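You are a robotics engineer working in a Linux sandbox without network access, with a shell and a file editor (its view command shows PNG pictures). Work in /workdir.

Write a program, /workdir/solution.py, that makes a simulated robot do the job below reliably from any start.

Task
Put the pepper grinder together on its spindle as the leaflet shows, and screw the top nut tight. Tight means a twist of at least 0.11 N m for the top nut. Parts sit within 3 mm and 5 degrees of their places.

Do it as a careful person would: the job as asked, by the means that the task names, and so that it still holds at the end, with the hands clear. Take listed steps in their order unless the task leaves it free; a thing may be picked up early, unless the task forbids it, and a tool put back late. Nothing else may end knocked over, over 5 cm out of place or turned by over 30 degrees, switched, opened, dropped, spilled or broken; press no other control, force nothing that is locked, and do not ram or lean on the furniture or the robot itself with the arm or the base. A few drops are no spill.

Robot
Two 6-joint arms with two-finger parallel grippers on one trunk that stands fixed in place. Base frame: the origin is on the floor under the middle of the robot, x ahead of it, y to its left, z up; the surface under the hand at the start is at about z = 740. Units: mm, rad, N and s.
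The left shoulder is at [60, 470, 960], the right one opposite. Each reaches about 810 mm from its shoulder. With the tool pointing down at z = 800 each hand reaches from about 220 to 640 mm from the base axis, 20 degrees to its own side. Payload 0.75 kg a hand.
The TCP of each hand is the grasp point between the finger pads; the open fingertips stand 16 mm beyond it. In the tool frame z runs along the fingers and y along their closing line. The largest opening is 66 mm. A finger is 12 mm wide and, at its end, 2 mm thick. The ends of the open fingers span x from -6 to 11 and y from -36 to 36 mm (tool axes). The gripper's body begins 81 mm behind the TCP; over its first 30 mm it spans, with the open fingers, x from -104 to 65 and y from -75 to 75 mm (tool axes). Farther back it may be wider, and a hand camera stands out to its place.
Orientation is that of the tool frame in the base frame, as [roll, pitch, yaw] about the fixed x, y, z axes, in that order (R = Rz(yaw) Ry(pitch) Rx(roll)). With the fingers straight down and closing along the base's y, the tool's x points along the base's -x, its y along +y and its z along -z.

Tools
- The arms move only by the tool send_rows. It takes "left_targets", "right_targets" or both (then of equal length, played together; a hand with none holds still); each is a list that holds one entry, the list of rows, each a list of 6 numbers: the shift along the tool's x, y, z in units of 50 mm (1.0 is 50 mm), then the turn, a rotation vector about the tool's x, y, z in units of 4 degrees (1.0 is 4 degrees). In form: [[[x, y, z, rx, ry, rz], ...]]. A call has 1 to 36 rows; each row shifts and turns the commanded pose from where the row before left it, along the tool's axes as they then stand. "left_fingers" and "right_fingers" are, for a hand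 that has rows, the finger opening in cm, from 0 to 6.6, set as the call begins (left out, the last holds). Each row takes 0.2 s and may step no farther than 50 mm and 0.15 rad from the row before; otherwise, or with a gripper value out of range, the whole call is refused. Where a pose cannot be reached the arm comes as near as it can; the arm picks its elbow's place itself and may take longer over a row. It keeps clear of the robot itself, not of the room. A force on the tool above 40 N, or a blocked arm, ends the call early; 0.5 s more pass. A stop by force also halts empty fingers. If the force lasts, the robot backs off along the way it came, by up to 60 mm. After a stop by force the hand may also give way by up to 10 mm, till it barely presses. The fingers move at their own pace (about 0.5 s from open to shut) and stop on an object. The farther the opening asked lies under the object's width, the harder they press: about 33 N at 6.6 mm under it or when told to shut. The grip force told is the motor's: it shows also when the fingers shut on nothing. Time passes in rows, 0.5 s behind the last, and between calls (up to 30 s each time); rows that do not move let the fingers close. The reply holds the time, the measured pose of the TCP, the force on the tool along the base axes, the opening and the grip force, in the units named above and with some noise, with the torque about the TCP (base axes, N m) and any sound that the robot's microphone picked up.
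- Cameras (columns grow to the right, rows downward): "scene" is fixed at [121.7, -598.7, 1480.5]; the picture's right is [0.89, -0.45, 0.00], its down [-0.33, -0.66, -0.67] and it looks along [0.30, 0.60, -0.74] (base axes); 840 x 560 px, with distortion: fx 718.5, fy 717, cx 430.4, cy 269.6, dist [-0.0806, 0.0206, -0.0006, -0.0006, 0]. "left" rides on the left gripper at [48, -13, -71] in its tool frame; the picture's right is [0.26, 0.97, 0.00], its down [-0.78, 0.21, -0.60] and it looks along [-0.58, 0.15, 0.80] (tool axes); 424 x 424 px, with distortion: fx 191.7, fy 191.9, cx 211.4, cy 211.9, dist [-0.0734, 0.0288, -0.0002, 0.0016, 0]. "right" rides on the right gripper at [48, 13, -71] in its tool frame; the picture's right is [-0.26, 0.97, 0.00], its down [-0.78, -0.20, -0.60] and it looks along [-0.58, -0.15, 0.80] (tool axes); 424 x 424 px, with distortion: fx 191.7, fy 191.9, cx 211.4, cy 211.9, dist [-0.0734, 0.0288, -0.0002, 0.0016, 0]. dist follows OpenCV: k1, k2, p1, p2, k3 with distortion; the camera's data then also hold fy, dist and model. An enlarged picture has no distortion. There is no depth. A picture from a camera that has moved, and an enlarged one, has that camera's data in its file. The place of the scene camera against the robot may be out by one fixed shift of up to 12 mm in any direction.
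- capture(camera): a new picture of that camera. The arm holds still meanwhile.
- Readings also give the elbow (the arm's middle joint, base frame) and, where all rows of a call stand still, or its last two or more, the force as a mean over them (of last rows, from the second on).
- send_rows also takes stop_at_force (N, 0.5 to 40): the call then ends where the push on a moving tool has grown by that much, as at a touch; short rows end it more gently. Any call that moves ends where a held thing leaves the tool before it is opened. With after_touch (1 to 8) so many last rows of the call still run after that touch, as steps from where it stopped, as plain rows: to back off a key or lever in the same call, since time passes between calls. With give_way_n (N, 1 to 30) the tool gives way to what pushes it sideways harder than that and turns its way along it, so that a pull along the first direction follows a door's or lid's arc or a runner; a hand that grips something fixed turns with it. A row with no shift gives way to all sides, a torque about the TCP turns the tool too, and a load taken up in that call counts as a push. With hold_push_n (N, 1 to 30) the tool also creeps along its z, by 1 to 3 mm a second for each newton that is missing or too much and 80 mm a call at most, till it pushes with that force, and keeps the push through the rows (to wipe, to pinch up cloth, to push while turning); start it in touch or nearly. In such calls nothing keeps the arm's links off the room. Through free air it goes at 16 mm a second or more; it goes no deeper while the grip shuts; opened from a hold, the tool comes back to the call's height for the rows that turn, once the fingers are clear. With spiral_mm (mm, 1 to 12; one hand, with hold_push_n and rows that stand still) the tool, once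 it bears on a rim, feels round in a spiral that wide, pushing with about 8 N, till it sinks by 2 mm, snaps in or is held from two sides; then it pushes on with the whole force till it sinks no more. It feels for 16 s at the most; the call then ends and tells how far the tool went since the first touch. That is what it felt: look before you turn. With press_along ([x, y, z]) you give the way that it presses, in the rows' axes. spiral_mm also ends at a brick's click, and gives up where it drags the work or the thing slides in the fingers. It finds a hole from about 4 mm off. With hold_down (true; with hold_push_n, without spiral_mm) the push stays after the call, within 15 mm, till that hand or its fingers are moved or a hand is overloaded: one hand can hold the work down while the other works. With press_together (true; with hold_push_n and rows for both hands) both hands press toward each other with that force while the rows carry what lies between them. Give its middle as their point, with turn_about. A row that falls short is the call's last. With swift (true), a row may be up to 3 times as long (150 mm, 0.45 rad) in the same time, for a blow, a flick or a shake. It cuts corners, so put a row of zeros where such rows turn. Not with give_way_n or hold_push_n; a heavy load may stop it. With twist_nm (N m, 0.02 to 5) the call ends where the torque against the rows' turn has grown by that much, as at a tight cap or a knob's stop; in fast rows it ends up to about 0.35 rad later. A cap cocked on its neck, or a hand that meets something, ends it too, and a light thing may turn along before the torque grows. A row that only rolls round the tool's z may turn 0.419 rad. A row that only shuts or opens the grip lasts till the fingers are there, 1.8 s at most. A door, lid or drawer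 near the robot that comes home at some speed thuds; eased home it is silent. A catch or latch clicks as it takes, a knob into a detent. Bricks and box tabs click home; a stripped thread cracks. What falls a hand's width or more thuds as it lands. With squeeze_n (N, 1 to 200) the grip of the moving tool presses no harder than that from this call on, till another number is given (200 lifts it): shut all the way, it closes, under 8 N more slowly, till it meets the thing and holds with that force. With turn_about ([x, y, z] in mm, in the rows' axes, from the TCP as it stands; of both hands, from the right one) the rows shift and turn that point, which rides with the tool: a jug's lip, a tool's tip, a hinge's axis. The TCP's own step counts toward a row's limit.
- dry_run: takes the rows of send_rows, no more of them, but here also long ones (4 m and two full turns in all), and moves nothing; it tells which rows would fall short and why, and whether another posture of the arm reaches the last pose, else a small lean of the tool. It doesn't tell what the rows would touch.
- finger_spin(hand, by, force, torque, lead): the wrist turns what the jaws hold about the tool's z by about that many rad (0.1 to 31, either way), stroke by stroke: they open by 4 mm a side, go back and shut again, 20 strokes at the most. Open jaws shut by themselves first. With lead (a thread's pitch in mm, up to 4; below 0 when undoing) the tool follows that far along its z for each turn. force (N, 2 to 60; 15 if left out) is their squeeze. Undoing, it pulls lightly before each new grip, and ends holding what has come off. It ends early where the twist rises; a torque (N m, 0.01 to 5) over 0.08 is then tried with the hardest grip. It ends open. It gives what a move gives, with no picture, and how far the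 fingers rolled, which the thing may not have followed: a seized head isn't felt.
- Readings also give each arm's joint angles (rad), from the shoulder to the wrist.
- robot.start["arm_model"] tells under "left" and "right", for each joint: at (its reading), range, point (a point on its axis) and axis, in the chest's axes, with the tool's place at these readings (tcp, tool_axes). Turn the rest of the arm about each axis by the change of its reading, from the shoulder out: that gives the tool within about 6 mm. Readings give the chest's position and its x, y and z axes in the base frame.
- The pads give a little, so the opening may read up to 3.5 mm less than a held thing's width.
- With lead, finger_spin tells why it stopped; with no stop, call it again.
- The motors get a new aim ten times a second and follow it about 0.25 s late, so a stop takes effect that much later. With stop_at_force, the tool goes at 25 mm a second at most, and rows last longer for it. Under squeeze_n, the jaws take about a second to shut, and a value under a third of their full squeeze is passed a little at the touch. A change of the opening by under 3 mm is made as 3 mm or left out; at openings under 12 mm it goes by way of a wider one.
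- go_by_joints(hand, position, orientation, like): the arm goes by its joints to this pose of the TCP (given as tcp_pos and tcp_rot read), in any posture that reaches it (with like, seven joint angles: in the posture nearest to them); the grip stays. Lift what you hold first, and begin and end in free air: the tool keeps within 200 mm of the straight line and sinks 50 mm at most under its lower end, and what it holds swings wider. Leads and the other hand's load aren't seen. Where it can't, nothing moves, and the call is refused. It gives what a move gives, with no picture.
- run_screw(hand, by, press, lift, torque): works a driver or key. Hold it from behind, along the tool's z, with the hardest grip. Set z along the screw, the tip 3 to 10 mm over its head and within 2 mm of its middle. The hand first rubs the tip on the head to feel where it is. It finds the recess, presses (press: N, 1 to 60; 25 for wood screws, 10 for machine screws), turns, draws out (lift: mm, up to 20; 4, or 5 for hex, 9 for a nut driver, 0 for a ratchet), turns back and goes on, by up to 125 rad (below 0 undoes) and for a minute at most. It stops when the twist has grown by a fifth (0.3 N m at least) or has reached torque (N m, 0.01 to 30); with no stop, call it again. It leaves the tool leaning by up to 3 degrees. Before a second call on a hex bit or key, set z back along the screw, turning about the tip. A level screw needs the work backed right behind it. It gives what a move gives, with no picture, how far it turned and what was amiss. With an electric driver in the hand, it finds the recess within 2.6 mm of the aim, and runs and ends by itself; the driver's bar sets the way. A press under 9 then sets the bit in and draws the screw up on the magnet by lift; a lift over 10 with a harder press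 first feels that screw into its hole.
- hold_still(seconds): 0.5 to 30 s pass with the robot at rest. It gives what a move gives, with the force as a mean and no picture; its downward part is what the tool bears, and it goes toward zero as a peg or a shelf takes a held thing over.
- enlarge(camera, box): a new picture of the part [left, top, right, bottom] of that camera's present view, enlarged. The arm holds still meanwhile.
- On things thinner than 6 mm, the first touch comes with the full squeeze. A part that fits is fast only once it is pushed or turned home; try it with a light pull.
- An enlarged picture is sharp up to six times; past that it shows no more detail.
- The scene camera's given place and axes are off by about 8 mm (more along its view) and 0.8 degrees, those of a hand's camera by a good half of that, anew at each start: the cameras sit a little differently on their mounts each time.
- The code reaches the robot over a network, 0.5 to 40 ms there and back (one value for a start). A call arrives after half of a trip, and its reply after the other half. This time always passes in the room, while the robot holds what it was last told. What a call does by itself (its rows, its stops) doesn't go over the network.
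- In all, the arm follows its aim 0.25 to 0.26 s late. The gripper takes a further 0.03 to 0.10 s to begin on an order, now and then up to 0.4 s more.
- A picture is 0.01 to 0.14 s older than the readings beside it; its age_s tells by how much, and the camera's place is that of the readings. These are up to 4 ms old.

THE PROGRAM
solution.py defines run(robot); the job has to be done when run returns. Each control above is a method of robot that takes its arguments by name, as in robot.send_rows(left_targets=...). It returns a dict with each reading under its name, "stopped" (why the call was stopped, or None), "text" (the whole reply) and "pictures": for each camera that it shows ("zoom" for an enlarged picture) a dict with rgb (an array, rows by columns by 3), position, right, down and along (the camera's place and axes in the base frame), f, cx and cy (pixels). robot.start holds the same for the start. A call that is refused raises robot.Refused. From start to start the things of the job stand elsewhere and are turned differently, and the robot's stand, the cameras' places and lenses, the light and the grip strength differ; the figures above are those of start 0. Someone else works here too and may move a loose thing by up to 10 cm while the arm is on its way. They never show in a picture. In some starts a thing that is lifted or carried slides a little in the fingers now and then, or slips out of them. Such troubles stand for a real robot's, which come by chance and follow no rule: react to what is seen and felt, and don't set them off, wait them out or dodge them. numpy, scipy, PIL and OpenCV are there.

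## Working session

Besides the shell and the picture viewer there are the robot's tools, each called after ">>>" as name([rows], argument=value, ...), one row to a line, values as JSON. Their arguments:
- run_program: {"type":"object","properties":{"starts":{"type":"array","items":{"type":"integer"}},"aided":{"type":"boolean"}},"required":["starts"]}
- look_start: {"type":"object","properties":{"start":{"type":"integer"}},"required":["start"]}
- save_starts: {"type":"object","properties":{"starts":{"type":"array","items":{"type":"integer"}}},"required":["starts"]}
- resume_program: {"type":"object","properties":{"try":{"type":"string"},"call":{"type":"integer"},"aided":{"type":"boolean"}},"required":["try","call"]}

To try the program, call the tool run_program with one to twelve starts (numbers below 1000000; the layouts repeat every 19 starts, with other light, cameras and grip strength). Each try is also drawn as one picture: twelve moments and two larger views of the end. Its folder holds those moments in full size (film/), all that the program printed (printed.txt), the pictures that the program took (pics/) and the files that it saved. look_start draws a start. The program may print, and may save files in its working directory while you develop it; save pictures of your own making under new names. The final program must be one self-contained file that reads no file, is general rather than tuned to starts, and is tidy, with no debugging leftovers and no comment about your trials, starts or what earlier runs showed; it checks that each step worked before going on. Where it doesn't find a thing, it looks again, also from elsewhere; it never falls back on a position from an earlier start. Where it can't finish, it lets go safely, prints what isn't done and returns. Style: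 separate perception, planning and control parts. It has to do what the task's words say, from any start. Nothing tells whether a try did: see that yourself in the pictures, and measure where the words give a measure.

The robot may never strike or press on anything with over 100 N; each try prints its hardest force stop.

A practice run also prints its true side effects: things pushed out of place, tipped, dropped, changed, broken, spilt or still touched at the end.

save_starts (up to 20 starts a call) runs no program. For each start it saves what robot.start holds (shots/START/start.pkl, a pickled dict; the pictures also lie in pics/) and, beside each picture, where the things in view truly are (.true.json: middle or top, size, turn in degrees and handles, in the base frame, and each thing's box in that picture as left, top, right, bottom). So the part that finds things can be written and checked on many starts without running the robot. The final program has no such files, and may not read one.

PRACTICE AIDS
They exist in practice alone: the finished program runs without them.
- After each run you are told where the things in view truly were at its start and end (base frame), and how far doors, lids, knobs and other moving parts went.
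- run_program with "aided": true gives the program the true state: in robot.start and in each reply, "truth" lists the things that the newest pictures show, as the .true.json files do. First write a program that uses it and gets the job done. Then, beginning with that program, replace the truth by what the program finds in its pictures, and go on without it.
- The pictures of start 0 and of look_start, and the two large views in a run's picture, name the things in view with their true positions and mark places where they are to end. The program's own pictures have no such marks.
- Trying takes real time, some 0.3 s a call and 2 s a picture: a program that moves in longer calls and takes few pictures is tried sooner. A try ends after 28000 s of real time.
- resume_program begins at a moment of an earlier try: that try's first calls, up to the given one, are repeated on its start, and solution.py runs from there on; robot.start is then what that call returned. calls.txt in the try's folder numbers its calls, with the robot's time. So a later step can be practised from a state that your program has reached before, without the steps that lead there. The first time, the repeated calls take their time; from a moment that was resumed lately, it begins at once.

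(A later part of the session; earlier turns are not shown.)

```bash
cd /workdir && cat src/e_plan.py
```

```text
# ======================================================================================
# Planning
# ======================================================================================

FULL_OPENING = 66.0
MAX_REACH = 598.0
TRUNK_FRONT, TRUNK_TOP, STAND_RADIUS = 176.0, 845.0, 110.0
ROLL_SPAN = 2.6
YAWS = np.radians(np.arange(-180, 180, 10))
TILTS = np.radians([0, 10, 20, 30, 35])

STEADY_TILT, STEADY_HEIGHT, STEADY_APPROACH = np.radians(75), 72.0, 65.0
STEADY_PAD = np.array([2.0, 0.0, 3.0])

Grasp = namedtuple("Grasp", "cost side tool")


def box_points(*spans, step=10.0):
    """Points on the faces of a box."""
    axes = [np.linspace(low, high, int(np.ceil(abs(high - low) / step)) + 1) for low, high in spans]
    points = np.stack(np.meshgrid(*axes), -1).reshape(-1, 3)
    return points[(points[..., None] == np.array(spans)).any((1, 2))]


def body_points(side):
    """The hand without its fingers, in the tool frame: rail, camera, bracket and wrist."""
    camera = -13 * SIDES[side]
    return np.vstack([box_points((-36, 16), (-75, 75), (-108, -81)),
                      box_points((16, 66), (camera - 11, camera + 11), (-92, -68)),
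                      box_points((-106, -25), (-32, 32), (-152, -106), step=14),
                      box_points((-35, 35), (-35, 35), (-230, -108), step=18)])


def finger_points(opening):
    slices = []
    for z in np.arange(18.5, -82, -10):
        grown = min((18.5 - z) / 70, 1)
        slices.append(box_points((-5 - 30 * grown, 9 + 15 * grown), (0, 3 + 27 * grown), (z, z)))
    finger = np.vstack(slices) + [0, opening / 2, 0]
    return np.vstack([finger, finger * [1, -1, 1]])


def open_width(name):
    """The finger opening with which a part is approached and let go."""
    return min(FULL_OPENING, grip_width(name) + 20)


def grip_width(name):
    solid = SOLIDS[name]
    return 2 * solid.r[np.abs(solid.z - PARTS[name].grip) < 30].max()


def pad_point(name):
    """Where a part is held, in the tool frame: mid-pad, but the nut on the wrist's axis."""
    return np.array([0.0 if name == "nut" else 2.0, 0.0, PARTS[name].pad])


def grip_point(name, place):
    return transform(place, PARTS[name].grip * UP)


def grip_poses(name, place, rotations):
    """The tool's poses, so turned, that have the part between the pads."""
    return pose(rotations, grip_point(name, place) - rotations @ pad_point(name))


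def planned_hold(name, tilt):
    """A part's pose in the tool frame when the hand takes it with this tilt."""
    return inverse(grip_poses(name, np.eye(4), hand_turn(0, tilt)))


def upright_pose(hold, rotation, bottom):
    """The tool's pose, turned about like this, that holds the part upright with its bottom there."""
    rotation = turn_onto(rotation @ hold[:3, 2], UP) @ rotation
    return pose(rotation, bottom - rotation @ hold[:3, 3])


def upright_poses(hold, bottom):
    """Such poses for all yaws."""
    return shifted(pose(turn(YAWS[:, None] * UP)) @ upright_pose(hold, hand_turn(0, 0), np.zeros(3)), bottom)


def cheapest(grasps):
    return min(grasps, key=lambda grasp: grasp.cost)


def hover_height(name):
    """How far over its grip the hand looks at a part."""
    return 40.0 if name == "foot" else max(40.0, SOLIDS[name].height - PARTS[name].grip + 35)


def steady_poses(foot, rotations):
    """The tool's poses, so turned, that have the waist of the fitted barrel between the pads."""
    return pose(rotations, transform(foot, STEADY_HEIGHT * UP) - rotations @ STEADY_PAD)


def backed_off(tools):
    return shifted(tools, -STEADY_APPROACH * tools[..., :3, 2])


def hardship(strain, room):
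    """The cost of working with this strain and this much room; it rises steeply at the limits."""
    return strain ** 2 + 40 * np.maximum(strain - 0.85, 0) + 3 * np.maximum(1 - room / 28, 0) ** 2 + np.maximum(10 - room, 0)


class Planner:
    """Chooses arms, grips, spots and routes that can be reached and keep clear of things."""

    def __init__(self, world):
        self.world, self.models = world, world.calibration.models
        self.bodies = {side: body_points(side) for side in SIDES}
        self.shunned = {side: [] for side in SIDES}

    def shun(self, side, tool):
        """Prefer other poses from now on to those like this one, at which something went wrong."""
        self.shunned[side].append(tool)

    def strain(self, side, tools, easy_twist=1.0):
        """How hard these poses are for the arm: 0 is easy, above 1 is not to be tried."""
        model = self.models[side]
        kinematics, angles = model.kinematics, model.motor_angles(tools)
        reach = np.linalg.norm(kinematics.wrist(tools) - kinematics.shoulder, axis=-1)
        spare = np.minimum(angles - kinematics.limits[:, 0], kinematics.limits[:, 1] - angles).min(-1)
        return np.max([(reach - MAX_REACH) / 50 + 1, (0.35 - spare) / 0.25, (0.6 - angles[..., 4]) / 0.35,
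                       (np.abs(angles[..., 3]) - easy_twist) / 0.6, 0 * reach], 0)

    def posts(self, bodies):
        """Upright cylinders (x, y, radius, top) round these (solid, place)."""
        posts = []
        for solid, place in bodies:
            for piece in (BARE_FOOT, SPINDLE_END) if solid is SOLIDS["foot"] else (solid,):
                shell = transform(place, piece.shell(count=8))
                middle = (shell.min(0) + shell.max(0))[:2] / 2
                posts.append((*middle, np.linalg.norm(shell[:, :2] - middle, axis=1).max(), shell[:, 2].max()))
        return posts

    def room_to_trunk(self, side, tools, points):
        """How far the hand is, by the robot's own reckoning, from the trunk and the shoulders' stands."""
        model = self.models[side]
        commands = shifted(model.kinematics.tool(model.motor_angles(tools)), -model.reading_offset)
        x, y, z = np.moveaxis(points @ commands[:, :3, :3].transpose(0, 2, 1) + commands[:, None, :3, 3], -1, 0)
        shoulder = np.abs(model.kinematics.shoulder)
        stands = np.hypot(x - shoulder[0], np.abs(y) - shoulder[1]) - STAND_RADIUS
        return np.minimum(np.maximum(x - TRUNK_FRONT, z - TRUNK_TOP), np.maximum(stands, z - shoulder[2])).min(1)

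    def clearance(self, side, tools, opening, posts, load=np.zeros((0, 3))):
        """The least room that the hand, its load and the forearm have at each of these poses."""
        kinematics = self.models[side].kinematics
        own = np.vstack([self.bodies[side], finger_points(opening), load])
        points = own @ tools[:, :3, :3].transpose(0, 2, 1) + tools[:, None, :3, 3]
        elbows, wrists = kinematics.links(kinematics.angles(tools))[0], kinematics.wrist(tools)
        forearm = wrists[:, None] + np.linspace(0, 1, 12)[:, None] * (elbows - wrists)[:, None]
        room = points[:, :len(self.bodies[side]), 2].min(1) - TABLE_Z
        room = np.minimum(room, self.room_to_trunk(side, tools, own[::3]))
        for cloud, thickness in ((points, 0), (forearm, 40)):
            x, y, z = np.moveaxis(cloud, -1, 0).astype(np.float32)
            recess = np.maximum(np.minimum(0.3 * (z - TABLE_Z), 0.7 * (LEAFLET_TOP - z)), 0)
            gaps = np.maximum(self.world.wall + recess - x, z - LEAFLET_TOP)
            for post_x, post_y, radius, top in posts:
                gaps = np.minimum(gaps, np.maximum(np.hypot(x - post_x, y - post_y) - radius, z - top))
            room = np.minimum(room, gaps.min(1) - thickness)
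        return room

    def costs(self, side, tools, rises, opening, posts):
        """The cost of working at each pose and at these heights over it; infinite where that is not possible."""
        strain = np.max([self.strain(side, shifted(tools, rise * UP)) for rise in rises], 0)
        costs, able = np.full(len(tools), np.inf), strain <= 1
        strain = strain + 0.1 * np.abs(self.models[side].motor_angles(tools)[:, 5])
        if able.any():
            room = self.clearance(side, shifted(tools[able], min(rises) * UP), opening, posts)
            costs[able] = np.where(room > 7, strain[able] ** 2 + 3 * np.clip(1 - room / 28, 0, 1) ** 2, np.inf)
        for tool in self.shunned[side]:
            near = np.linalg.norm(tools[:, :3, 3] - tool[:3, 3], axis=1) < 90
            costs += 2 * (near & (np.linalg.norm(tools[:, :3, :3] - tool[:3, :3], axis=(1, 2)) < 0.55))
        return costs

    def best(self, side, tools, rises, name, bodies):
        costs = self.costs(side, tools, rises, open_width(name), self.posts(bodies))
        return Grasp(costs.min(), side, tools[costs.argmin()])

    def on_table(self, side, name, hold, place, bodies):
        """The best pose of the hand that holds a part, so held, upright at this place."""
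        return self.best(side, upright_poses(hold, place[:3, 3]), (0, hover_height(name)), name, bodies)

    def on_spindle(self, side, name, hold, foot, bodies):
        """The best pose of the hand that holds a part, so held, on the spindle's tip."""
        low = self.stop_height(side, name, hold) - SPINDLE_TOP
        return self.best(side, upright_poses(hold, foot[:3, 3] + SPINDLE_TOP * UP), (low, low / 2, 20), name, bodies)

    def stop_height(self, side, name, hold):
        """How high a part's bottom is over the table when the hand can follow it no farther down the spindle."""
        body = transform(inverse(hold), self.bodies[side])
        overhead = body[np.hypot(body[:, 0], body[:, 1]) < 13, 2].min(initial=np.inf)
        return max(PARTS[name].seat + 2.0, SPINDLE_TOP + 6 - overhead)

    def fitting(self, name, place, foot, bodies):
        """The best grasp of a part at this place with which it can go onto the spindle."""
        grasps = []
        for side, tilt in itertools.product(SIDES, TILTS[:1] if name == "nut" else TILTS):
            hold = planned_hold(name, tilt)
            grasp = self.on_table(side, name, hold, place, bodies + [(SOLIDS["foot"], foot)])
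            onward = self.on_spindle(side, name, hold, foot, bodies).cost if np.isfinite(grasp.cost) else 0
            grasps.append(grasp._replace(cost=grasp.cost + onward + abs(np.degrees(tilt) - PARTS[name].lean) / 30))
        return cheapest(grasps)

    def carrying(self, name, spot):
        """The best grasp of a part with which it can be stood on this spot."""
        grasps, bodies = [], self.world.bodies(name)
        for side, tilt in itertools.product(SIDES, TILTS):
            hold = planned_hold(name, tilt)
            grasp = self.on_table(side, name, hold, self.world.places[name], bodies)
            onward = self.on_table(side, name, hold, spot, bodies).cost if np.isfinite(grasp.cost) else 0
            grasps.append(grasp._replace(cost=grasp.cost + onward))
        return cheapest(grasps)

    def steadying(self, side, foot):
        """The best grasp of the fitted barrel from the hand's own side."""
        tools = steady_poses(foot, hand_turn(-SIDES[side] * np.radians(np.arange(70, 140, 5)), STEADY_TILT))
        costs = np.max([hardship(self.strain(side, each, 1.8), self.clearance(side, each, FULL_OPENING, []))
                        for each in (tools, backed_off(tools))], 0)
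        return Grasp(costs.min(), side, tools[costs.argmin()])

    def turning(self, side, foot):
        """The grasp of the nut on the spindle at the start of a stroke."""
        waist = np.arctan2(*(foot[:3, 3] - self.models[side].kinematics.shoulder)[1::-1])
        rotations = hand_turn(waist + ROLL_SPAN * np.linspace(1, -1, 9), 0)
        tools = grip_poses("nut", shifted(foot, PARTS["nut"].seat * UP), rotations)
        strain = self.strain(side, shifted(tools, hover_height("nut") * UP))
        return Grasp(hardship(strain, self.clearance(side, tools, open_width("nut"), [])).max(), side, tools[0])

    def tightening(self, foot):
        """The best grasps of the nut by one hand and of the barrel by the other."""
        pairs = [(self.turning(side, foot), self.steadying(other, foot)) for side, other in itertools.permutations(SIDES)]
        return min(pairs, key=lambda pair: pair[0].cost + pair[1].cost)

    def room_at(self, name, spots):
        """How far the part would be from the nearest other thing at each of these spots."""
        gaps = [np.linalg.norm(spots - post[:2], axis=1) - post[2] for post in self.posts(self.world.bodies(name))]
        return np.min(gaps + [self.world.wall - spots[:, 0]], 0) - SOLIDS[name].radius

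    def free_spots(self, name, count):
        """Roomy spots among the parts, near the middle between the arms, the best first."""
        radius = SOLIDS[name].radius
        (near, right), (far, left) = self.world.area + [[radius], [-radius]]
        spots = np.stack(np.meshgrid(np.arange(near, far, 8), np.arange(right, left, 8)), -1).reshape(-1, 2)
        room = self.room_at(name, spots)
        merit = np.minimum(room, 50) - 0.3 * np.maximum(spots[:, 0] - 320, 0) - 0.2 * np.abs(spots[:, 1])
        merit[room < 12] = -np.inf
        chosen = []
        while len(chosen) < count and np.isfinite(merit.max(initial=-np.inf)):
            chosen.append(spots[merit.argmax()])
            merit[np.linalg.norm(spots - chosen[-1], axis=1) < 35] = -np.inf
        return [standing(spot) for spot in chosen]

    def job_cost(self, foot):
        """The cost of the rest of the job with the foot at this place; a part that needs a new grip counts high."""
        total = 2 * sum(grasp.cost for grasp in self.tightening(foot))
        names = [name for name in PARTS if name in self.world.places and name != "foot"]
        for index, name in enumerate(names):
            bodies = self.world.bodies("foot", *self.world.stack, *names[:index + 1])
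            cost = self.fitting(name, self.world.places[name], foot, bodies).cost
            if np.isinf(cost):
                hold = planned_hold(name, np.radians(PARTS[name].lean))
                cost = 5 + min(100, *(self.on_spindle(side, name, hold, foot, bodies).cost for side in SIDES))
            total += cost
        return total

    def work_spot(self):
        """Where to move the foot and with which grasp; None if it stands well enough."""
        best, move = self.job_cost(self.world.places["foot"]) - 4, None
        for spot in self.free_spots("foot", 8):
            grasp = self.carrying("foot", spot)
            if grasp.cost < best:
                cost = grasp.cost + self.job_cost(spot)
                if cost < best:
                    best, move = cost, (spot, grasp)
        return move

    def next_grasp(self, name, place):
        """The best grasp of a part at this place with which it can be fitted now."""
        world = self.world
        return self.fitting(name, place, world.places["foot"], world.bodies(name, "foot", *world.stack))

    def relay(self, name):
        """A spot from which the part can be fitted, and the grasp that takes it there."""
        options = [(spot, self.carrying(name, spot)) for spot in self.free_spots(name, 14)]
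        costs = [grasp.cost + self.next_grasp(name, spot).cost for spot, grasp in options]
        if not np.isfinite(costs).any():
            raise Failure(f"no hand can bring the {PARTS[name].title} to the spindle")
        return options[np.argmin(costs)]

    def resting_spot(self, side, name, hold):
        """A spot on which this hand can stand the part that it holds: near where it came from and good to go on from."""
        world, home = self.world, standing(self.world.last_seen[name])
        spots = self.free_spots(name, 14) + [home] * bool(self.room_at(name, home[None, :2, 3]) > 5)
        costs = [self.on_table(side, name, hold, spot, world.bodies()).cost + off_axis(spot, home) / 100
                 + (0 if name == "foot" or "foot" not in world.places else min(self.next_grasp(name, spot).cost, 5))
                 for spot in spots]
        if not np.isfinite(costs).any():
            raise Failure(f"there is no room to put the {PARTS[name].title} down")
        return spots[np.argmin(costs)]

    def lookouts(self, side, spot):
        """Poses, high over everything, from which the hand's camera sees this spot and what is round it."""
        yaws = np.radians(np.arange(-180, 180, 20))
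        tools = pose(hand_turn(yaws, np.radians(15)), np.c_[spot - 60 * np.c_[np.cos(yaws), np.sin(yaws)], 0 * yaws + 960])
        costs, chosen = self.costs(side, tools, (0,), FULL_OPENING, []), []
        while np.isfinite(costs.min()) and len(chosen) < 3:
            chosen.append(tools[costs.argmin()])
            costs[np.cos(yaws - yaws[costs.argmin()]) > 0.6] = np.inf
        return chosen

    def tip_looks(self, side, name, hold, tool):
        """Two poses near this one, in which the held part is on the tip, from which the camera sees the tip past it."""
        model, solid = self.models[side], SOLIDS[name]
        tip = transform(tool, hold[:3, 3])
        end = tip + np.array([(x, y, z) for x in (-5, 5) for y in (-5, 5) for z in (4, -15)])
        sideways, fingers = tool[:3, 1], finger_shadow(model.mount, grip_width(name), 0.04)
        shifts = np.array([up * UP + across * sideways + out * np.cross(sideways, UP) for up in (22, 30, 40, 55)
                           for across in (-40, -25, -12, 0, 12, 25, 40) for out in (-40, -20, 0, 15, 30, 45)])
        tools = shifted(tool, shifts)
        able = self.clearance(side, tools, grip_width(name), self.posts(self.world.bodies())) > 10
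        for index in np.flatnonzero(able):
            camera, part = tools[index] @ model.mount, inverse(tools[index] @ hold)
            seen = transform(inverse(camera), end)
            able[index] = not (fingers(seen).any() or (np.abs(seen[:, :2]) > 1.05 * seen[:, 2:]).any()
                               or solid.hides(transform(part, end), transform(part, camera[:3, 3])).any())
        if not able.any():
            raise Setback("the spindle's tip cannot be seen past it")
        tools = tools[able]
        costs = np.linalg.norm(shifts[able], axis=1) / 500 + 2 * np.maximum(self.strain(side, tools) - 1, 0)
        sights = unit((tools @ model.mount)[:, :3, 3] - tip)
        merit = np.minimum(angle_between(sights[:, None], sights), 0.45) - 1.2 * costs - costs[:, None]
        return tools[list(np.unravel_index(merit.argmax(), merit.shape))]

    def heading(self, side, tool):
        """The hand's yaw, counted the way round that the wrist can turn."""
        waist = self.models[side].kinematics.angles(tool)[0]
        return waist + (np.arctan2(-tool[0, 1], tool[1, 1]) - waist + np.pi) % (2 * np.pi) - np.pi

    def leg(self, side, start, end, step):
        """Poses about step apart from start to end, drawn in where they lie beyond the arm's reach."""
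        kinematics = self.models[side].kinematics
        swing = self.heading(side, end) - self.heading(side, start)
        turning = abs(swing) + angle_between(start[:3, 2], turn(-swing * UP) @ end[:3, 2])
        count = int(np.ceil(max(np.linalg.norm(end[:3, 3] - start[:3, 3]) / step, turning / 0.12, 1e-3)))
        shares = np.arange(1, count + 1) / count
        tools = between(start, pose(turn(-swing * UP) @ end[:3, :3], end[:3, 3]), shares)
        tools[:, :3, :3] = turn(shares[:, None] * swing * UP) @ tools[:, :3, :3]
        out = kinematics.wrist(tools) - kinematics.shoulder
        level = np.linalg.norm(out[:, :2], axis=1)
        excess = np.maximum(level - np.sqrt(MAX_REACH ** 2 - out[:, 2] ** 2), 0)
        return shifted(tools, -excess[:, None] * unit(out * [1, 1, 0]))

    def swing(self, side, start, end):
        """Poses on the way on which all joints turn evenly from start to end."""
        kinematics = self.models[side].kinematics
        first, last = kinematics.angles(start), kinematics.angles(end)
        return kinematics.tool(np.linspace(first, last, int(np.abs(last - first).max() / 0.08) + 2)[1:])

    def route(self, side, start, goal, opening, step, load=np.zeros((0, 3))):
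        """The lowest way from start to goal that keeps clear, or else the clearest one."""
        posts, options = self.posts(self.world.bodies()), []
        ends = self.clearance(side, np.array([start, goal]), opening, posts, load).min()
        for back, height in itertools.product((0, 70), (0, 810, 870, 910, 950, 1000, 1060)):
            rise, fall = (shifted(end, max(height - end[2, 3], 0) * UP) for end in (start, goal))
            across = self.leg(side, rise, fall, 10)
            stations = [start, rise, shifted(across[len(across) // 2], [-back, 0, 0]), fall, goal]
            tools = np.vstack([self.leg(side, a, b, step) for a, b in zip(stations, stations[1:])
                               if not np.allclose(a, b)] or [goal[None]])
            room = min(self.clearance(side, tools, opening, posts, load).min(), 25, ends)
            options.append((room - 10 * max(self.strain(side, tools).max() - 1.4, 0), tools))
            if options[-1][0] >= min(25, ends) - 1:
                break
        room, tools = max(options, key=lambda option: option[0])
        if room < min(3, ends - 5):
            raise Failure(f"the {side} hand has no clear way")
        return tools
```

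```bash
cd /workdir && cat src/f_arm.py
```

```text
# ======================================================================================
# Control
# ======================================================================================

ROW_SHIFT, ROW_TURN, MAX_ROWS = 50.0, np.radians(4), 36
MAX_TRIM = 0.07
TOUCH, BLOCKED = 9.0, 16.0


class Arm:
    """Moves one hand to true poses, making up for the joints' offsets, sag and friction."""

    def __init__(self, robot, side, model):
        self.robot, self.side, self.model = robot, side, model
        self.read(robot.start)
        self.take_stand()
        self.part, self.hold = None, None

    def read(self, reply):
        self.reply = reply
        self.reading = shifted(reported_pose(reply, self.side), self.model.reading_offset)
        self.angles = self.model.kinematics.angles(self.reading)
        self.opening = reply[self.side + "_opening"]
        self.push = reply[self.side + "_contact_force"][2]
        self.twist = -self.reading[:3, 2] @ reply[self.side + "_torque"]

    @property
    def tool(self):
        """Where the hand is."""
        return self.model.tool(self.angles)

    @property
    def aim(self):
        """Where the hand was last sent."""
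        return self.model.tool(self.model.kinematics.angles(self.command) - self.trim)

    @property
    def load(self):
        """Points round what the hand holds, in the tool frame."""
        return transform(self.hold, SOLIDS[self.part].shell()) if self.part else np.zeros((0, 3))

    @property
    def bottom(self):
        """Where the middle of the held part's bottom is."""
        return transform(self.tool, self.hold[:3, 3])

    def view(self):
        view = View(self.robot, self.side, self.model, self.opening)
        self.angles = view.angles
        return view

    def follow(self, tools, width=None, **options):
        """Pass through these poses, one to a row. False if the robot stopped on the way."""
        commands = [self.command]
        for command in self.model.kinematics.tool(self.model.motor_angles(np.array(tools)) + self.trim):
            step = inverse(commands[-1]) @ command
            count = int(max(np.linalg.norm(step[:3, 3]) / 48, np.linalg.norm(turn_vector(step[:3, :3])) / 0.145)) + 1
            commands.extend(between(commands[-1], command, np.arange(1, count + 1) / count))
        return self.send(inverse(np.array(commands[:-1])) @ np.array(commands[1:]), width, **options)

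    def send(self, steps, width=None, **options):
        """Make these steps, each in the tool's axes. False if the robot stopped on the way."""
        shifts, turns = steps[:, :3, 3], turn_vector(steps[:, :3, :3])
        rows = np.c_[shifts / ROW_SHIFT, turns / ROW_TURN].tolist()
        if width is not None:
            options[self.side + "_fingers"] = width / 10
        for first in range(0, len(rows), MAX_ROWS):
            self.read(self.robot.send_rows(**{self.side + "_targets": [rows[first:first + MAX_ROWS]]}, **options))
            fell_short = "out of reach" in self.reply["text"]
            if fell_short:
                self.stay()
            if fell_short or self.reply["stopped"]:
                self.take_stand()
                return False
        for step in pose(turn(turns), shifts):
            self.command = self.command @ step
        return True

    def take_stand(self):
        """Go on from where the hand stands, after the robot has changed its command by itself."""
        self.command, self.trim = self.reading, np.zeros(6)

    def stay(self):
        """Bring the robot's command back to where the hand is, after rows that it could not follow."""
        position, orientation, like = (self.reply[self.side + key] for key in ("_tcp_pos", "_tcp_rot", "_joint angles"))
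        with contextlib.suppress(self.robot.Refused):
            self.robot.go_by_joints(hand=self.side, position=position, orientation=orientation, like=like)

    @property
    def roll(self):
        """The angle to which the last joint was last sent."""
        return self.model.kinematics.angles(self.command)[5]

    def roll_to(self, angle, step, **options):
        """Turn the last joint alone."""
        swing = angle - self.roll
        count = int(abs(swing) / step) + 1
        return self.send(pose(turn(np.full((count, 1), swing / count) * UP)), **options)

    def bear_down(self, force):
        down = -self.reading[2, :3]
        self.send(pose(position=np.zeros((8, 3))), hold_push_n=force, press_along=down.tolist())

    def ease_off(self):
        """Take back a push until only the joints' friction is left of it."""
        self.take_stand()
        for _ in range(12):
            if self.push < 4:
                break
            self.straight(shifted(self.aim, np.clip(self.push / 4, 1.5, 5) * UP), 2)
        self.take_stand()

    def travel(self, tools, width=None):
        """Follow a route and come to rest gently."""
        before = tools[-2] if len(tools) > 1 else self.aim
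        self.trim = np.zeros(6)
        return self.follow([*tools[:-1], *between(before, tools[-1], [0.6, 0.9, 1.0])], width)

    def straight(self, goal, step, **options):
        start = self.aim
        count = int(np.linalg.norm(goal[:3, 3] - start[:3, 3]) / step) + 1
        return self.follow(between(start, goal, np.arange(1, count + 1) / count), **options)

    def fingers(self, width, **options):
        self.follow([self.aim] * 2, width, **options)

    def correct(self, gain):
        """Learn from how far the hand has come to rest off its aim."""
        self.trim = np.clip(self.trim + gain * (self.model.motor_angles(self.aim) - self.angles), -MAX_TRIM, MAX_TRIM)

    def settle(self, goal, point, rise, tolerance, tries=8):
        """Come down on the goal until this point of the tool frame is there, each time making up for the last miss.

        Small corrections would stick in the joints' friction; a fresh approach repeats well.
        """
        for attempt in range(tries):
            if not self.follow([shifted(goal, share * rise * UP) for share in (1, 1, 0.6, 0.25, 0)]):
                return False
            if self.push > BLOCKED:
                return False
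            miss = transform(self.tool, point) - transform(goal, point)
            if np.hypot(*miss[:2]) < tolerance * (1 + attempt / tries) and abs(miss[2]) < 1.0 + attempt / tries:
                return True
            self.correct(1.0 if attempt == 0 else 0.6)
        return np.hypot(*miss[:2]) < 3 * tolerance
```

```bash
cd /workdir && cat src/g_task.py
```

```text
# ======================================================================================
# The job
# ======================================================================================

# x, y (to the hand's own side), z, yaw (likewise) and tilt in degrees
SURVEY = [(340, 330, 1030, 0, 15), (420, 300, 1035, -90, 5), (420, 200, 1035, -150, 0), (390, 0, 1030, -50, 20),
          (380, 100, 1030, -10, 28), (320, 90, 1030, 0, 0), (340, 80, 1030, 70, 0), (330, 150, 970, -20, 35)]
PARKING = (280, 450, 1050, 0, 0)
FREE_STEP, LOADED_STEP = 45.0, 28.0
SEARCH_HEIGHT = 960.0
MIN_FIT = 0.3
MAX_SETBACKS = 25
ENTRY_OFFSETS = [(0, 0, 0), (0, 0, 0), (0.7, 0, 0), (-0.7, 0, 0), (0, 0.7, 0), (0, -0.7, 0)]
START_PUSH = 5.0
TIGHT_TWIST = 0.2
LOOSE_GAP, ENGAGED_GAP, SEATED_GAP = 6.0, 4.8, 1.5


def station(side, x, y, z, yaw, tilt):
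    sign = SIDES[side]
    return pose(hand_turn(sign * np.radians(yaw), np.radians(tilt)), [x, sign * y, z])


class Job:
    def __init__(self, robot):
        self.robot = robot
        self.world = World(robot.start)
        self.planner = Planner(self.world)
        self.arms = {side: Arm(robot, side, model) for side, model in self.world.calibration.models.items()}
        self.working = None
        self.foot_placed = self.tight = False

    def run(self):
        self.survey()
        setbacks = 0
        while not self.tight:
            try:
                self.recover()
                self.next_step()
            except Setback as setback:
                print(f"Setback: {setback}")
                setbacks += 1
                if setbacks > MAX_SETBACKS:
                    raise Failure("too much went wrong") from setback
                if self.working:
                    self.planner.shun(self.working.side, self.working.aim)

    def next_step(self):
        if not self.foot_placed:
            self.place_foot()
        elif self.world.next_part():
            self.fit(self.world.next_part())
        else:
            self.tighten()

    def recover(self):
        """Get back to empty hands and a known place for each part."""
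        carriers = [arm for arm in self.arms.values() if arm.part]
        for arm in carriers:
            self.check_grip(arm)
        for name in self.world.missing():
            if all(name != arm.part for arm in carriers):
                self.find(name)
        for arm in carriers:
            self.put_back(arm)

    def finish(self):
        """Leave the hands empty and clear of the work."""
        for arm in self.arms.values():
            if arm.part:
                try:
                    self.put_back(arm)
                except (Setback, Failure, self.robot.Refused):
                    arm.fingers(FULL_OPENING)
                    arm.part = None
        self.rise()
        with contextlib.suppress(Setback, Failure):
            self.use(None)

    def undone(self):
        steps = [f"fit the {PARTS[name].title}" for name in list(PARTS)[1:] if name not in self.world.stack]
        return steps + ["tighten the top nut"] * (not self.tight)

    # ---- moving about and looking

    def use(self, side):
        """Park the arm that has worked unless it is this one, and give this one."""
        if self.working and self.working.side != side:
            self.go(self.working, station(self.working.side, *PARKING))
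        self.working = self.arms.get(side)
        return self.working

    def go(self, arm, goal, width=None):
        opening, step = max(arm.opening, width or 0), LOADED_STEP if arm.part else FREE_STEP
        if not arm.travel(self.planner.route(arm.side, arm.aim, goal, opening, step, arm.load), width):
            raise Setback(f"the {arm.side} hand was stopped on its way")

    def rise(self):
        """Take the working hand and its load above all that may stand on the table."""
        arm = self.working
        if arm:
            lowest = transform(arm.aim, np.vstack([arm.load, np.zeros(3)]))[:, 2].min()
            arm.travel(self.planner.leg(arm.side, arm.aim, shifted(arm.aim, max(SEARCH_HEIGHT - lowest, 0) * UP), 20))

    def survey(self):
        looks = []
        for arm in self.arms.values():
            start = arm.aim
            arm.straight(pose(start[:3, :3], [min(start[0, 3], 300), start[1, 3] + 30 * SIDES[arm.side], 1045]), FREE_STEP)
            arm.travel(self.planner.leg(arm.side, arm.aim, station(arm.side, *PARKING), FREE_STEP), FULL_OPENING)
        for side, arm in self.arms.items():
            for where in SURVEY:
                arm.travel(self.planner.leg(side, arm.aim, station(side, *where), FREE_STEP))
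                view = arm.view()
                looks.append((view, view.search({name: [standing((0, 0))] for name in PARTS}, 0.06)))
            arm.straight(shifted(arm.aim, 70 * UP), FREE_STEP)
            arm.travel(self.planner.leg(side, arm.aim, station(side, *PARKING), FREE_STEP))
        self.world.survey(looks)

    def find(self, name):
        """Look for a part, first round where it was last seen, then all over the table."""
        world = self.world
        spot = world.last_seen.get(name, world.area.mean(0))
        sides = [side for side, arm in sorted(self.arms.items(), key=lambda item: item[1] is not self.working)
                 if not arm.part]
        stops = [(side, tool) for side in sides for tool in self.planner.lookouts(side, spot)]
        stops += [(side, station(side, *where)) for side in sides[::-1] for where in SURVEY]
        fits, closer_looks = [], 6
        while stops:
            side, tool = stops.pop(0)
            self.rise()
            arm = self.use(side)
            self.go(arm, tool, FULL_OPENING)
            view = arm.view()
            for fit in world.candidates(view, name):
                agreeing = [other for other in fits if off_axis(other.place, fit.place) < 6]
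                if fit.score + sum(other.score for other in agreeing) > SURE:
                    world.places[name] = fit.place
                    self.foot_placed &= name != "foot"
                    return
                if closer_looks and not agreeing:
                    closer_looks -= 1
                    stops[:0] = [(side, tool) for tool in self.planner.lookouts(side, fit.place[:2, 3])[:2]]
                fits.append(fit)
            if name == world.next_part() and "foot" in world.places:
                fit = view.locate_threaded(name, world.seat(name), world.bodies("foot"))
                if fit.score > 0.5:
                    world.take_in(name, fit.place)
                    return
        raise Failure(f"the {PARTS[name].title} was not found")

    def look_at(self, view, name):
        """Where the loose part stands exactly."""
        world = self.world
        fit = view.locate(shape(name), world.places[name], 8, world.bodies(name))
        if fit.score < MIN_FIT:
            world.forget(name)
            raise Setback(f"the {PARTS[name].title} is not where it was")
        world.places[name] = fit.place
        for other in world.gone(view):
            if view.locate(shape(other), world.places[other], 5, world.bodies(other)).score < MIN_FIT:
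                world.forget(other)
                raise Setback(f"the {PARTS[other].title} is not where it was")
        return fit.place

    # ---- picking up and putting down

    def pick(self, name, grasp):
        world, arm = self.world, self.use(grasp.side)
        self.go(arm, shifted(grasp.tool, hover_height(name) * UP), open_width(name))
        arm.correct(1.0)
        place = self.look_at(arm.view(), name)
        self.take(arm, name, place, grasp.tool[:3, :3])
        world.forget(name)
        threaded = "foot" in world.places and off_axis(place, world.places["foot"]) < 15
        arm.straight(shifted(arm.aim, (40 + threaded * (TABLE_Z + SPINDLE_TOP - place[2, 3])) * UP), 8)
        self.measure_hold(arm, arm.view())
        if not well_held(name, arm.hold):
            raise Setback(f"the {PARTS[name].title} does not sit well in the fingers")
        return arm

    def take(self, arm, name, place, rotation):
        """Come down on a part that has just been seen at this place, and grip it."""
        goal = grip_poses(name, place, rotation)
        arm.straight(shifted(goal, 8 * UP), 12)
        arm.correct(1.0)
        if arm.settle(goal, pad_point(name), 14, 0.7 if name == "nut" else 1.0):
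            arm.fingers(0)
            if grips(arm.opening, name):
                arm.part, arm.hold = name, between_pads(name, inverse(arm.tool) @ place)
                return
            arm.fingers(open_width(name))
        arm.straight(shifted(goal, hover_height(name) * UP), 20)
        raise Setback(f"the fingers did not get hold of the {PARTS[name].title}")

    def check_grip(self, arm):
        if not grips(arm.opening, arm.part):
            name, arm.part = arm.part, None
            self.world.last_seen[name] = arm.tool[:2, 3]
            raise Setback(f"the {PARTS[name].title} slipped out of the fingers")

    def measure_hold(self, arm, view):
        """Find how the part sits in the fingers."""
        self.check_grip(arm)
        fit = view.locate_held(arm.part, arm.hold)
        if fit.score < MIN_FIT:
            raise Setback(f"the {PARTS[arm.part].title} is not seen in the fingers")
        arm.hold = fit.place

    def place_foot(self):
        """Stand the foot where both hands can work on it."""
        move = "barrel" not in self.world.stack and self.planner.work_spot()
        if move:
            self.carry("foot", *move)
        self.foot_placed = True

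    def carry(self, name, spot, grasp):
        self.set_down(self.pick(name, grasp), spot)

    def put_back(self, arm):
        self.set_down(self.use(arm.side), self.planner.resting_spot(arm.side, arm.part, arm.hold))

    def set_down(self, arm, spot):
        name = arm.part
        grasp = self.planner.on_table(arm.side, name, arm.hold, spot, self.world.bodies())
        if np.isinf(grasp.cost):
            raise Setback(f"the {PARTS[name].title} cannot be put there with this grip")
        self.go(arm, shifted(grasp.tool, 40 * UP))
        arm.correct(1.0)
        self.measure_hold(arm, arm.view())
        goal = upright_pose(arm.hold, grasp.tool[:3, :3], spot[:3, 3])
        arm.straight(shifted(goal, 10 * UP), 10)
        arm.correct(1.0)
        arm.settle(shifted(goal, 3 * UP), arm.hold[:3, 3], 12, 2.0)
        arm.straight(shifted(goal, -2 * UP), 2)
        self.world.places[name] = standing(arm.bottom)
        self.let_go(arm, hover_height(name) + 10)
        self.look_at(arm.view(), name)

    def let_go(self, arm, rise):
        arm.fingers(open_width(arm.part))
        arm.part = None
        arm.straight(shifted(arm.aim, rise * UP), 15)

    # ---- threading parts onto the spindle

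    def fit(self, name):
        """Fetch a part, thread it onto the spindle and see that it has gone down to its seat."""
        world = self.world
        arm = self.fetch(name)
        grasp = self.planner.on_spindle(arm.side, name, arm.hold, world.places["foot"],
                                        world.bodies("foot", *world.stack))
        if np.isinf(grasp.cost):
            raise Setback(f"the {PARTS[name].title} cannot be threaded with this grip")
        rotation = grasp.tool[:3, :3]
        self.thread(arm, rotation)
        if name == "nut":
            self.stroke(arm, LOOSE_GAP, True)
        else:
            if name == "barrel":
                self.pass_ring(arm, rotation)
            self.lower(arm, rotation, self.planner.stop_height(arm.side, name, arm.hold))
        world.last_seen[name] = world.places["foot"][:2, 3]
        self.let_go(arm, TABLE_Z + SPINDLE_TOP + 50 - arm.aim[2, 3])
        fit = arm.view().locate_threaded(name, world.seat(name), world.bodies("foot"))
        if fit.score < MIN_FIT:
            raise Setback(f"the {PARTS[name].title} is not seen on the spindle")
        if not world.take_in(name, fit.place):
            raise Setback(f"the {PARTS[name].title} hangs over its seat")

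    def fetch(self, name):
        """Pick a part up with a grip that suits the spindle, if need be by way of a better spot."""
        world, planner = self.world, self.planner
        if np.isinf(planner.next_grasp(name, world.places[name]).cost):
            self.carry(name, *planner.relay(name))
        grasp = planner.next_grasp(name, world.places[name])
        if np.isinf(grasp.cost):
            raise Setback(f"the {PARTS[name].title} cannot be fitted from where it stands")
        return self.pick(name, grasp)

    def thread(self, arm, rotation):
        for offset in ENTRY_OFFSETS:
            if self.enter(arm, rotation, self.sight_tip(arm, rotation) + rotation @ offset * [1, 1, 0]):
                return
        raise Setback(f"the {PARTS[arm.part].title} did not go onto the spindle")

    def sight_grinder(self, view, load=()):
        """Bring the grinder's place up to date. False if it is not seen."""
        world, mark = self.world, self.world.landmark()
        others = [*load, *world.bodies(mark, "foot"), (SPINDLE_ROD, world.places["foot"])]
        fit = view.locate(shape(mark), world.seat(mark), 10, others)
        if fit.score > MIN_FIT:
            world.places["foot"] = pose(position=fit.place[:3, 3] - PARTS[mark].seat * UP)
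        return fit.score > MIN_FIT

    def sight_tip(self, arm, rotation):
        """Where the spindle's tip is, from a look at it from either side."""
        world, name = self.world, arm.part
        on_tip = upright_pose(arm.hold, rotation, world.places["foot"][:3, 3] + SPINDLE_TOP * UP)
        sights = []
        for tool in self.planner.tip_looks(arm.side, name, arm.hold, on_tip):
            self.go(arm, tool)
            view = arm.view()
            self.measure_hold(arm, view)
            if name == "nut" and not on_wrist_axis(arm.hold, 1.5):
                raise Setback("the top nut sits askew in the fingers")
            load = [(SOLIDS[name], view.tool @ arm.hold)]
            seen = self.sight_grinder(view, load)
            end = view.locate(SPINDLE_END, world.places["foot"], 4, load + world.bodies("foot"), depth=1.0)
            if end.score < MIN_FIT:
                if not seen:
                    world.forget("foot")
                raise Setback("the spindle's tip is not seen")
            sights.append((view.camera[:3, 3], transform(end.place, SPINDLE_TOP * UP)))
        tip = crossing(sights)
        world.places["foot"] = standing(tip)
        return tip

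    def enter(self, arm, rotation, tip):
        """Set the held part over the tip and push it on a little way. False if it does not go on."""
        def over_tip(height):
            return upright_pose(arm.hold, rotation, tip + height * UP)

        arm.follow([over_tip(height) for height in (25, 25, 25, 18, 12, 10)])
        arm.correct(1.0)
        for _ in range(3):
            bottom = arm.hold[:3, 3]
            if not arm.settle(over_tip(2), bottom, 16, 0.5 if SOLIDS[arm.part].r[0] < 5 else 2):
                return False
            self.measure_hold(arm, arm.view())
            if np.linalg.norm(arm.hold[:2, 3] - bottom[:2]) < 0.6:
                break
        for depth in np.arange(1, 22, 2.0):
            arm.straight(over_tip(-depth), 2)
            if tip[2] - arm.bottom[2] > 6 or arm.push > TOUCH:
                break
        self.check_grip(arm)
        if tip[2] - arm.bottom[2] > (2.5 if arm.part == "nut" else 6):
            return True
        arm.straight(over_tip(25), 10)
        return False

    def lower(self, arm, rotation, height):
        """Follow the spindle down till the part's bottom is at this height over the table. False if it meets something."""
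        low = self.world.places["foot"][:3, 3] + height * UP
        for _ in range(30):
            if arm.bottom[2] < low[2] + 1.5 or arm.push > TOUCH:
                break
            arm.correct(0.6)
            left = transform(arm.aim, arm.hold[:3, 3])[2] - low[2]
            arm.straight(upright_pose(arm.hold, rotation, low + max(left - 15, 0) * UP), 5)
        return arm.bottom[2] < low[2] + 3

    def pass_ring(self, arm, rotation):
        """Steer the barrel, which has little room there, over the ring burr."""
        world = self.world
        self.lower(arm, rotation, RING_TOP + 12)
        for offset in ENTRY_OFFSETS[1:]:
            view = arm.view()
            self.measure_hold(arm, view)
            self.sight_grinder(view, [(SOLIDS["barrel"], view.tool @ arm.hold)])
            world.places["foot"] = standing(world.places["foot"][:3, 3] + 2 * rotation @ offset)
            over_ring = upright_pose(arm.hold, rotation, world.places["foot"][:3, 3] + (RING_TOP + 3) * UP)
            arm.settle(over_ring, arm.hold[:3, 3], 16, 0.6)
            if self.lower(arm, rotation, RING_TOP - 8):
                return
            arm.straight(shifted(over_ring, 22 * UP), 8)

    # ---- the nut

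    def tighten(self):
        """Run the nut down with one hand, stroke by stroke, while the other holds the barrel."""
        turning, steadying = self.planner.tightening(self.world.places["foot"])
        arm, holder = self.use(turning.side), self.arms[steadying.side]
        self.go(arm, shifted(turning.tool, hover_height("nut") * UP), open_width("nut"))
        gaps = [self.sight_nut(arm.view(), LOOSE_GAP / 2, 6)[1]]
        try:
            self.steady(holder, steadying.tool)
            tight = False
            for _ in range(14):
                place, gap = self.sight_nut(arm.view(), gaps[-1], 3)
                self.tight = tight and gap < SEATED_GAP
                if self.tight:
                    return
                gaps.append(gap)
                self.take(arm, "nut", place, turn_onto(arm.tool[:3, 2], -UP) @ arm.tool[:3, :3])
                stalled = len(gaps) > 3 and gaps[-3] - gap < 0.6
                tight = self.stroke(arm, gap, gap > ENGAGED_GAP or (stalled and gap > SEATED_GAP))
                self.let_go(arm, 32)
                arm.roll_to(-ROLL_SPAN, 0.41)
            raise Failure("the top nut did not come tight")
        finally:
            self.withdraw(holder)

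    def sight_nut(self, view, gap, reach):
        """The nut's place on the spindle, and how far it is over its seat."""
        world, nut = self.world, SOLIDS["nut"]
        if not self.sight_grinder(view, [(nut, shifted(world.seat("nut"), gap * UP))]):
            world.forget("foot")
            raise Setback("the grinder is not where it was")
        fit = view.locate(nut, shifted(world.seat("nut"), gap * UP), reach, depth=reach / 2)
        if fit.score < MIN_FIT:
            world.stack.remove("nut")
            raise Setback("the top nut is not seen on the spindle")
        return fit.place, fit.place[2, 3] - world.seat("nut")[2, 3]

    def steady(self, holder, tool):
        """Grip the barrel from the side."""
        holder.travel(self.planner.swing(holder.side, holder.aim, backed_off(tool)), FULL_OPENING)
        holder.correct(1.0)
        fit = holder.view().locate(GRINDER, self.world.places["foot"], 10, depth=5.0, tilt=0.03)
        if fit.score < MIN_FIT:
            raise Setback("the other hand does not see the barrel")
        goal = steady_poses(fit.place, turn_onto(UP, fit.place[:3, 2]) @ tool[:3, :3])
        for stop in (backed_off(goal), goal):
            holder.straight(stop, 10)
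            holder.correct(1.0)
        if holder.settle(goal, STEADY_PAD, 10, 1.0):
            holder.fingers(0)
        if not grips(holder.opening, "barrel", STEADY_HEIGHT - PARTS["barrel"].seat):
            raise Setback("the other hand did not get hold of the barrel")

    def withdraw(self, holder):
        holder.fingers(FULL_OPENING)
        holder.straight(backed_off(holder.aim), 15)
        holder.travel(self.planner.swing(holder.side, holder.aim, station(holder.side, *PARKING)))

    def stroke(self, arm, gap, pushing):
        """Turn the held nut as far as the wrist goes. True if it has come tight."""
        if pushing:
            arm.bear_down(START_PUSH)
            arm.roll_to(ROLL_SPAN, 0.3, hold_push_n=START_PUSH, twist_nm=TIGHT_TWIST)
            arm.ease_off()
            return False
        twists = [0.0]
        while arm.roll < ROLL_SPAN - 0.05:
            if not arm.roll_to(min(arm.roll + (0.3 if gap < SEATED_GAP else 1.8), ROLL_SPAN), 0.2):
                return False
            twists.append(arm.twist)
            if min(twists[-2:]) > TIGHT_TWIST:
                return True
        return False


def grips(opening, name, height=None):
    """Whether shut fingers at this opening have the part between them; the pads give a little."""
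    solid = SOLIDS[name]
    width = grip_width(name) if height is None else 2 * solid.r[np.abs(solid.z - height) < 15].max()
    return -4.8 < opening - width < 3


def on_wrist_axis(hold, leeway=1.0):
    return np.hypot(*hold[:2, 3]) < 1.6 * leeway and np.hypot(*hold[:2, 2]) < 0.05 * leeway


def well_held(name, hold):
    slid = grip_point(name, hold)[2] - PARTS[name].pad
    return slid < PARTS[name].play and (name != "nut" or on_wrist_axis(hold))


def between_pads(name, hold):
    """A part's pose in the tool frame once the pads have centred it and set it square to them."""
    grip = grip_point(name, hold) * [1, 0, 1]
    rotation = turn_onto(hold[:3, 2], unit(hold[:3, 2] * [1, 0, 1])) @ hold[:3, :3]
    return pose(rotation, grip - PARTS[name].grip * rotation[:, 2])


def run(robot):
    job = Job(robot)
    try:
        job.run()
    except (Failure, robot.Refused) as failure:
        print(f"Stopped: {failure}")
    job.finish()
    print("Not done: " + ", ".join(job.undone()) if job.undone() else "The grinder is together and its top nut is tight.")
```

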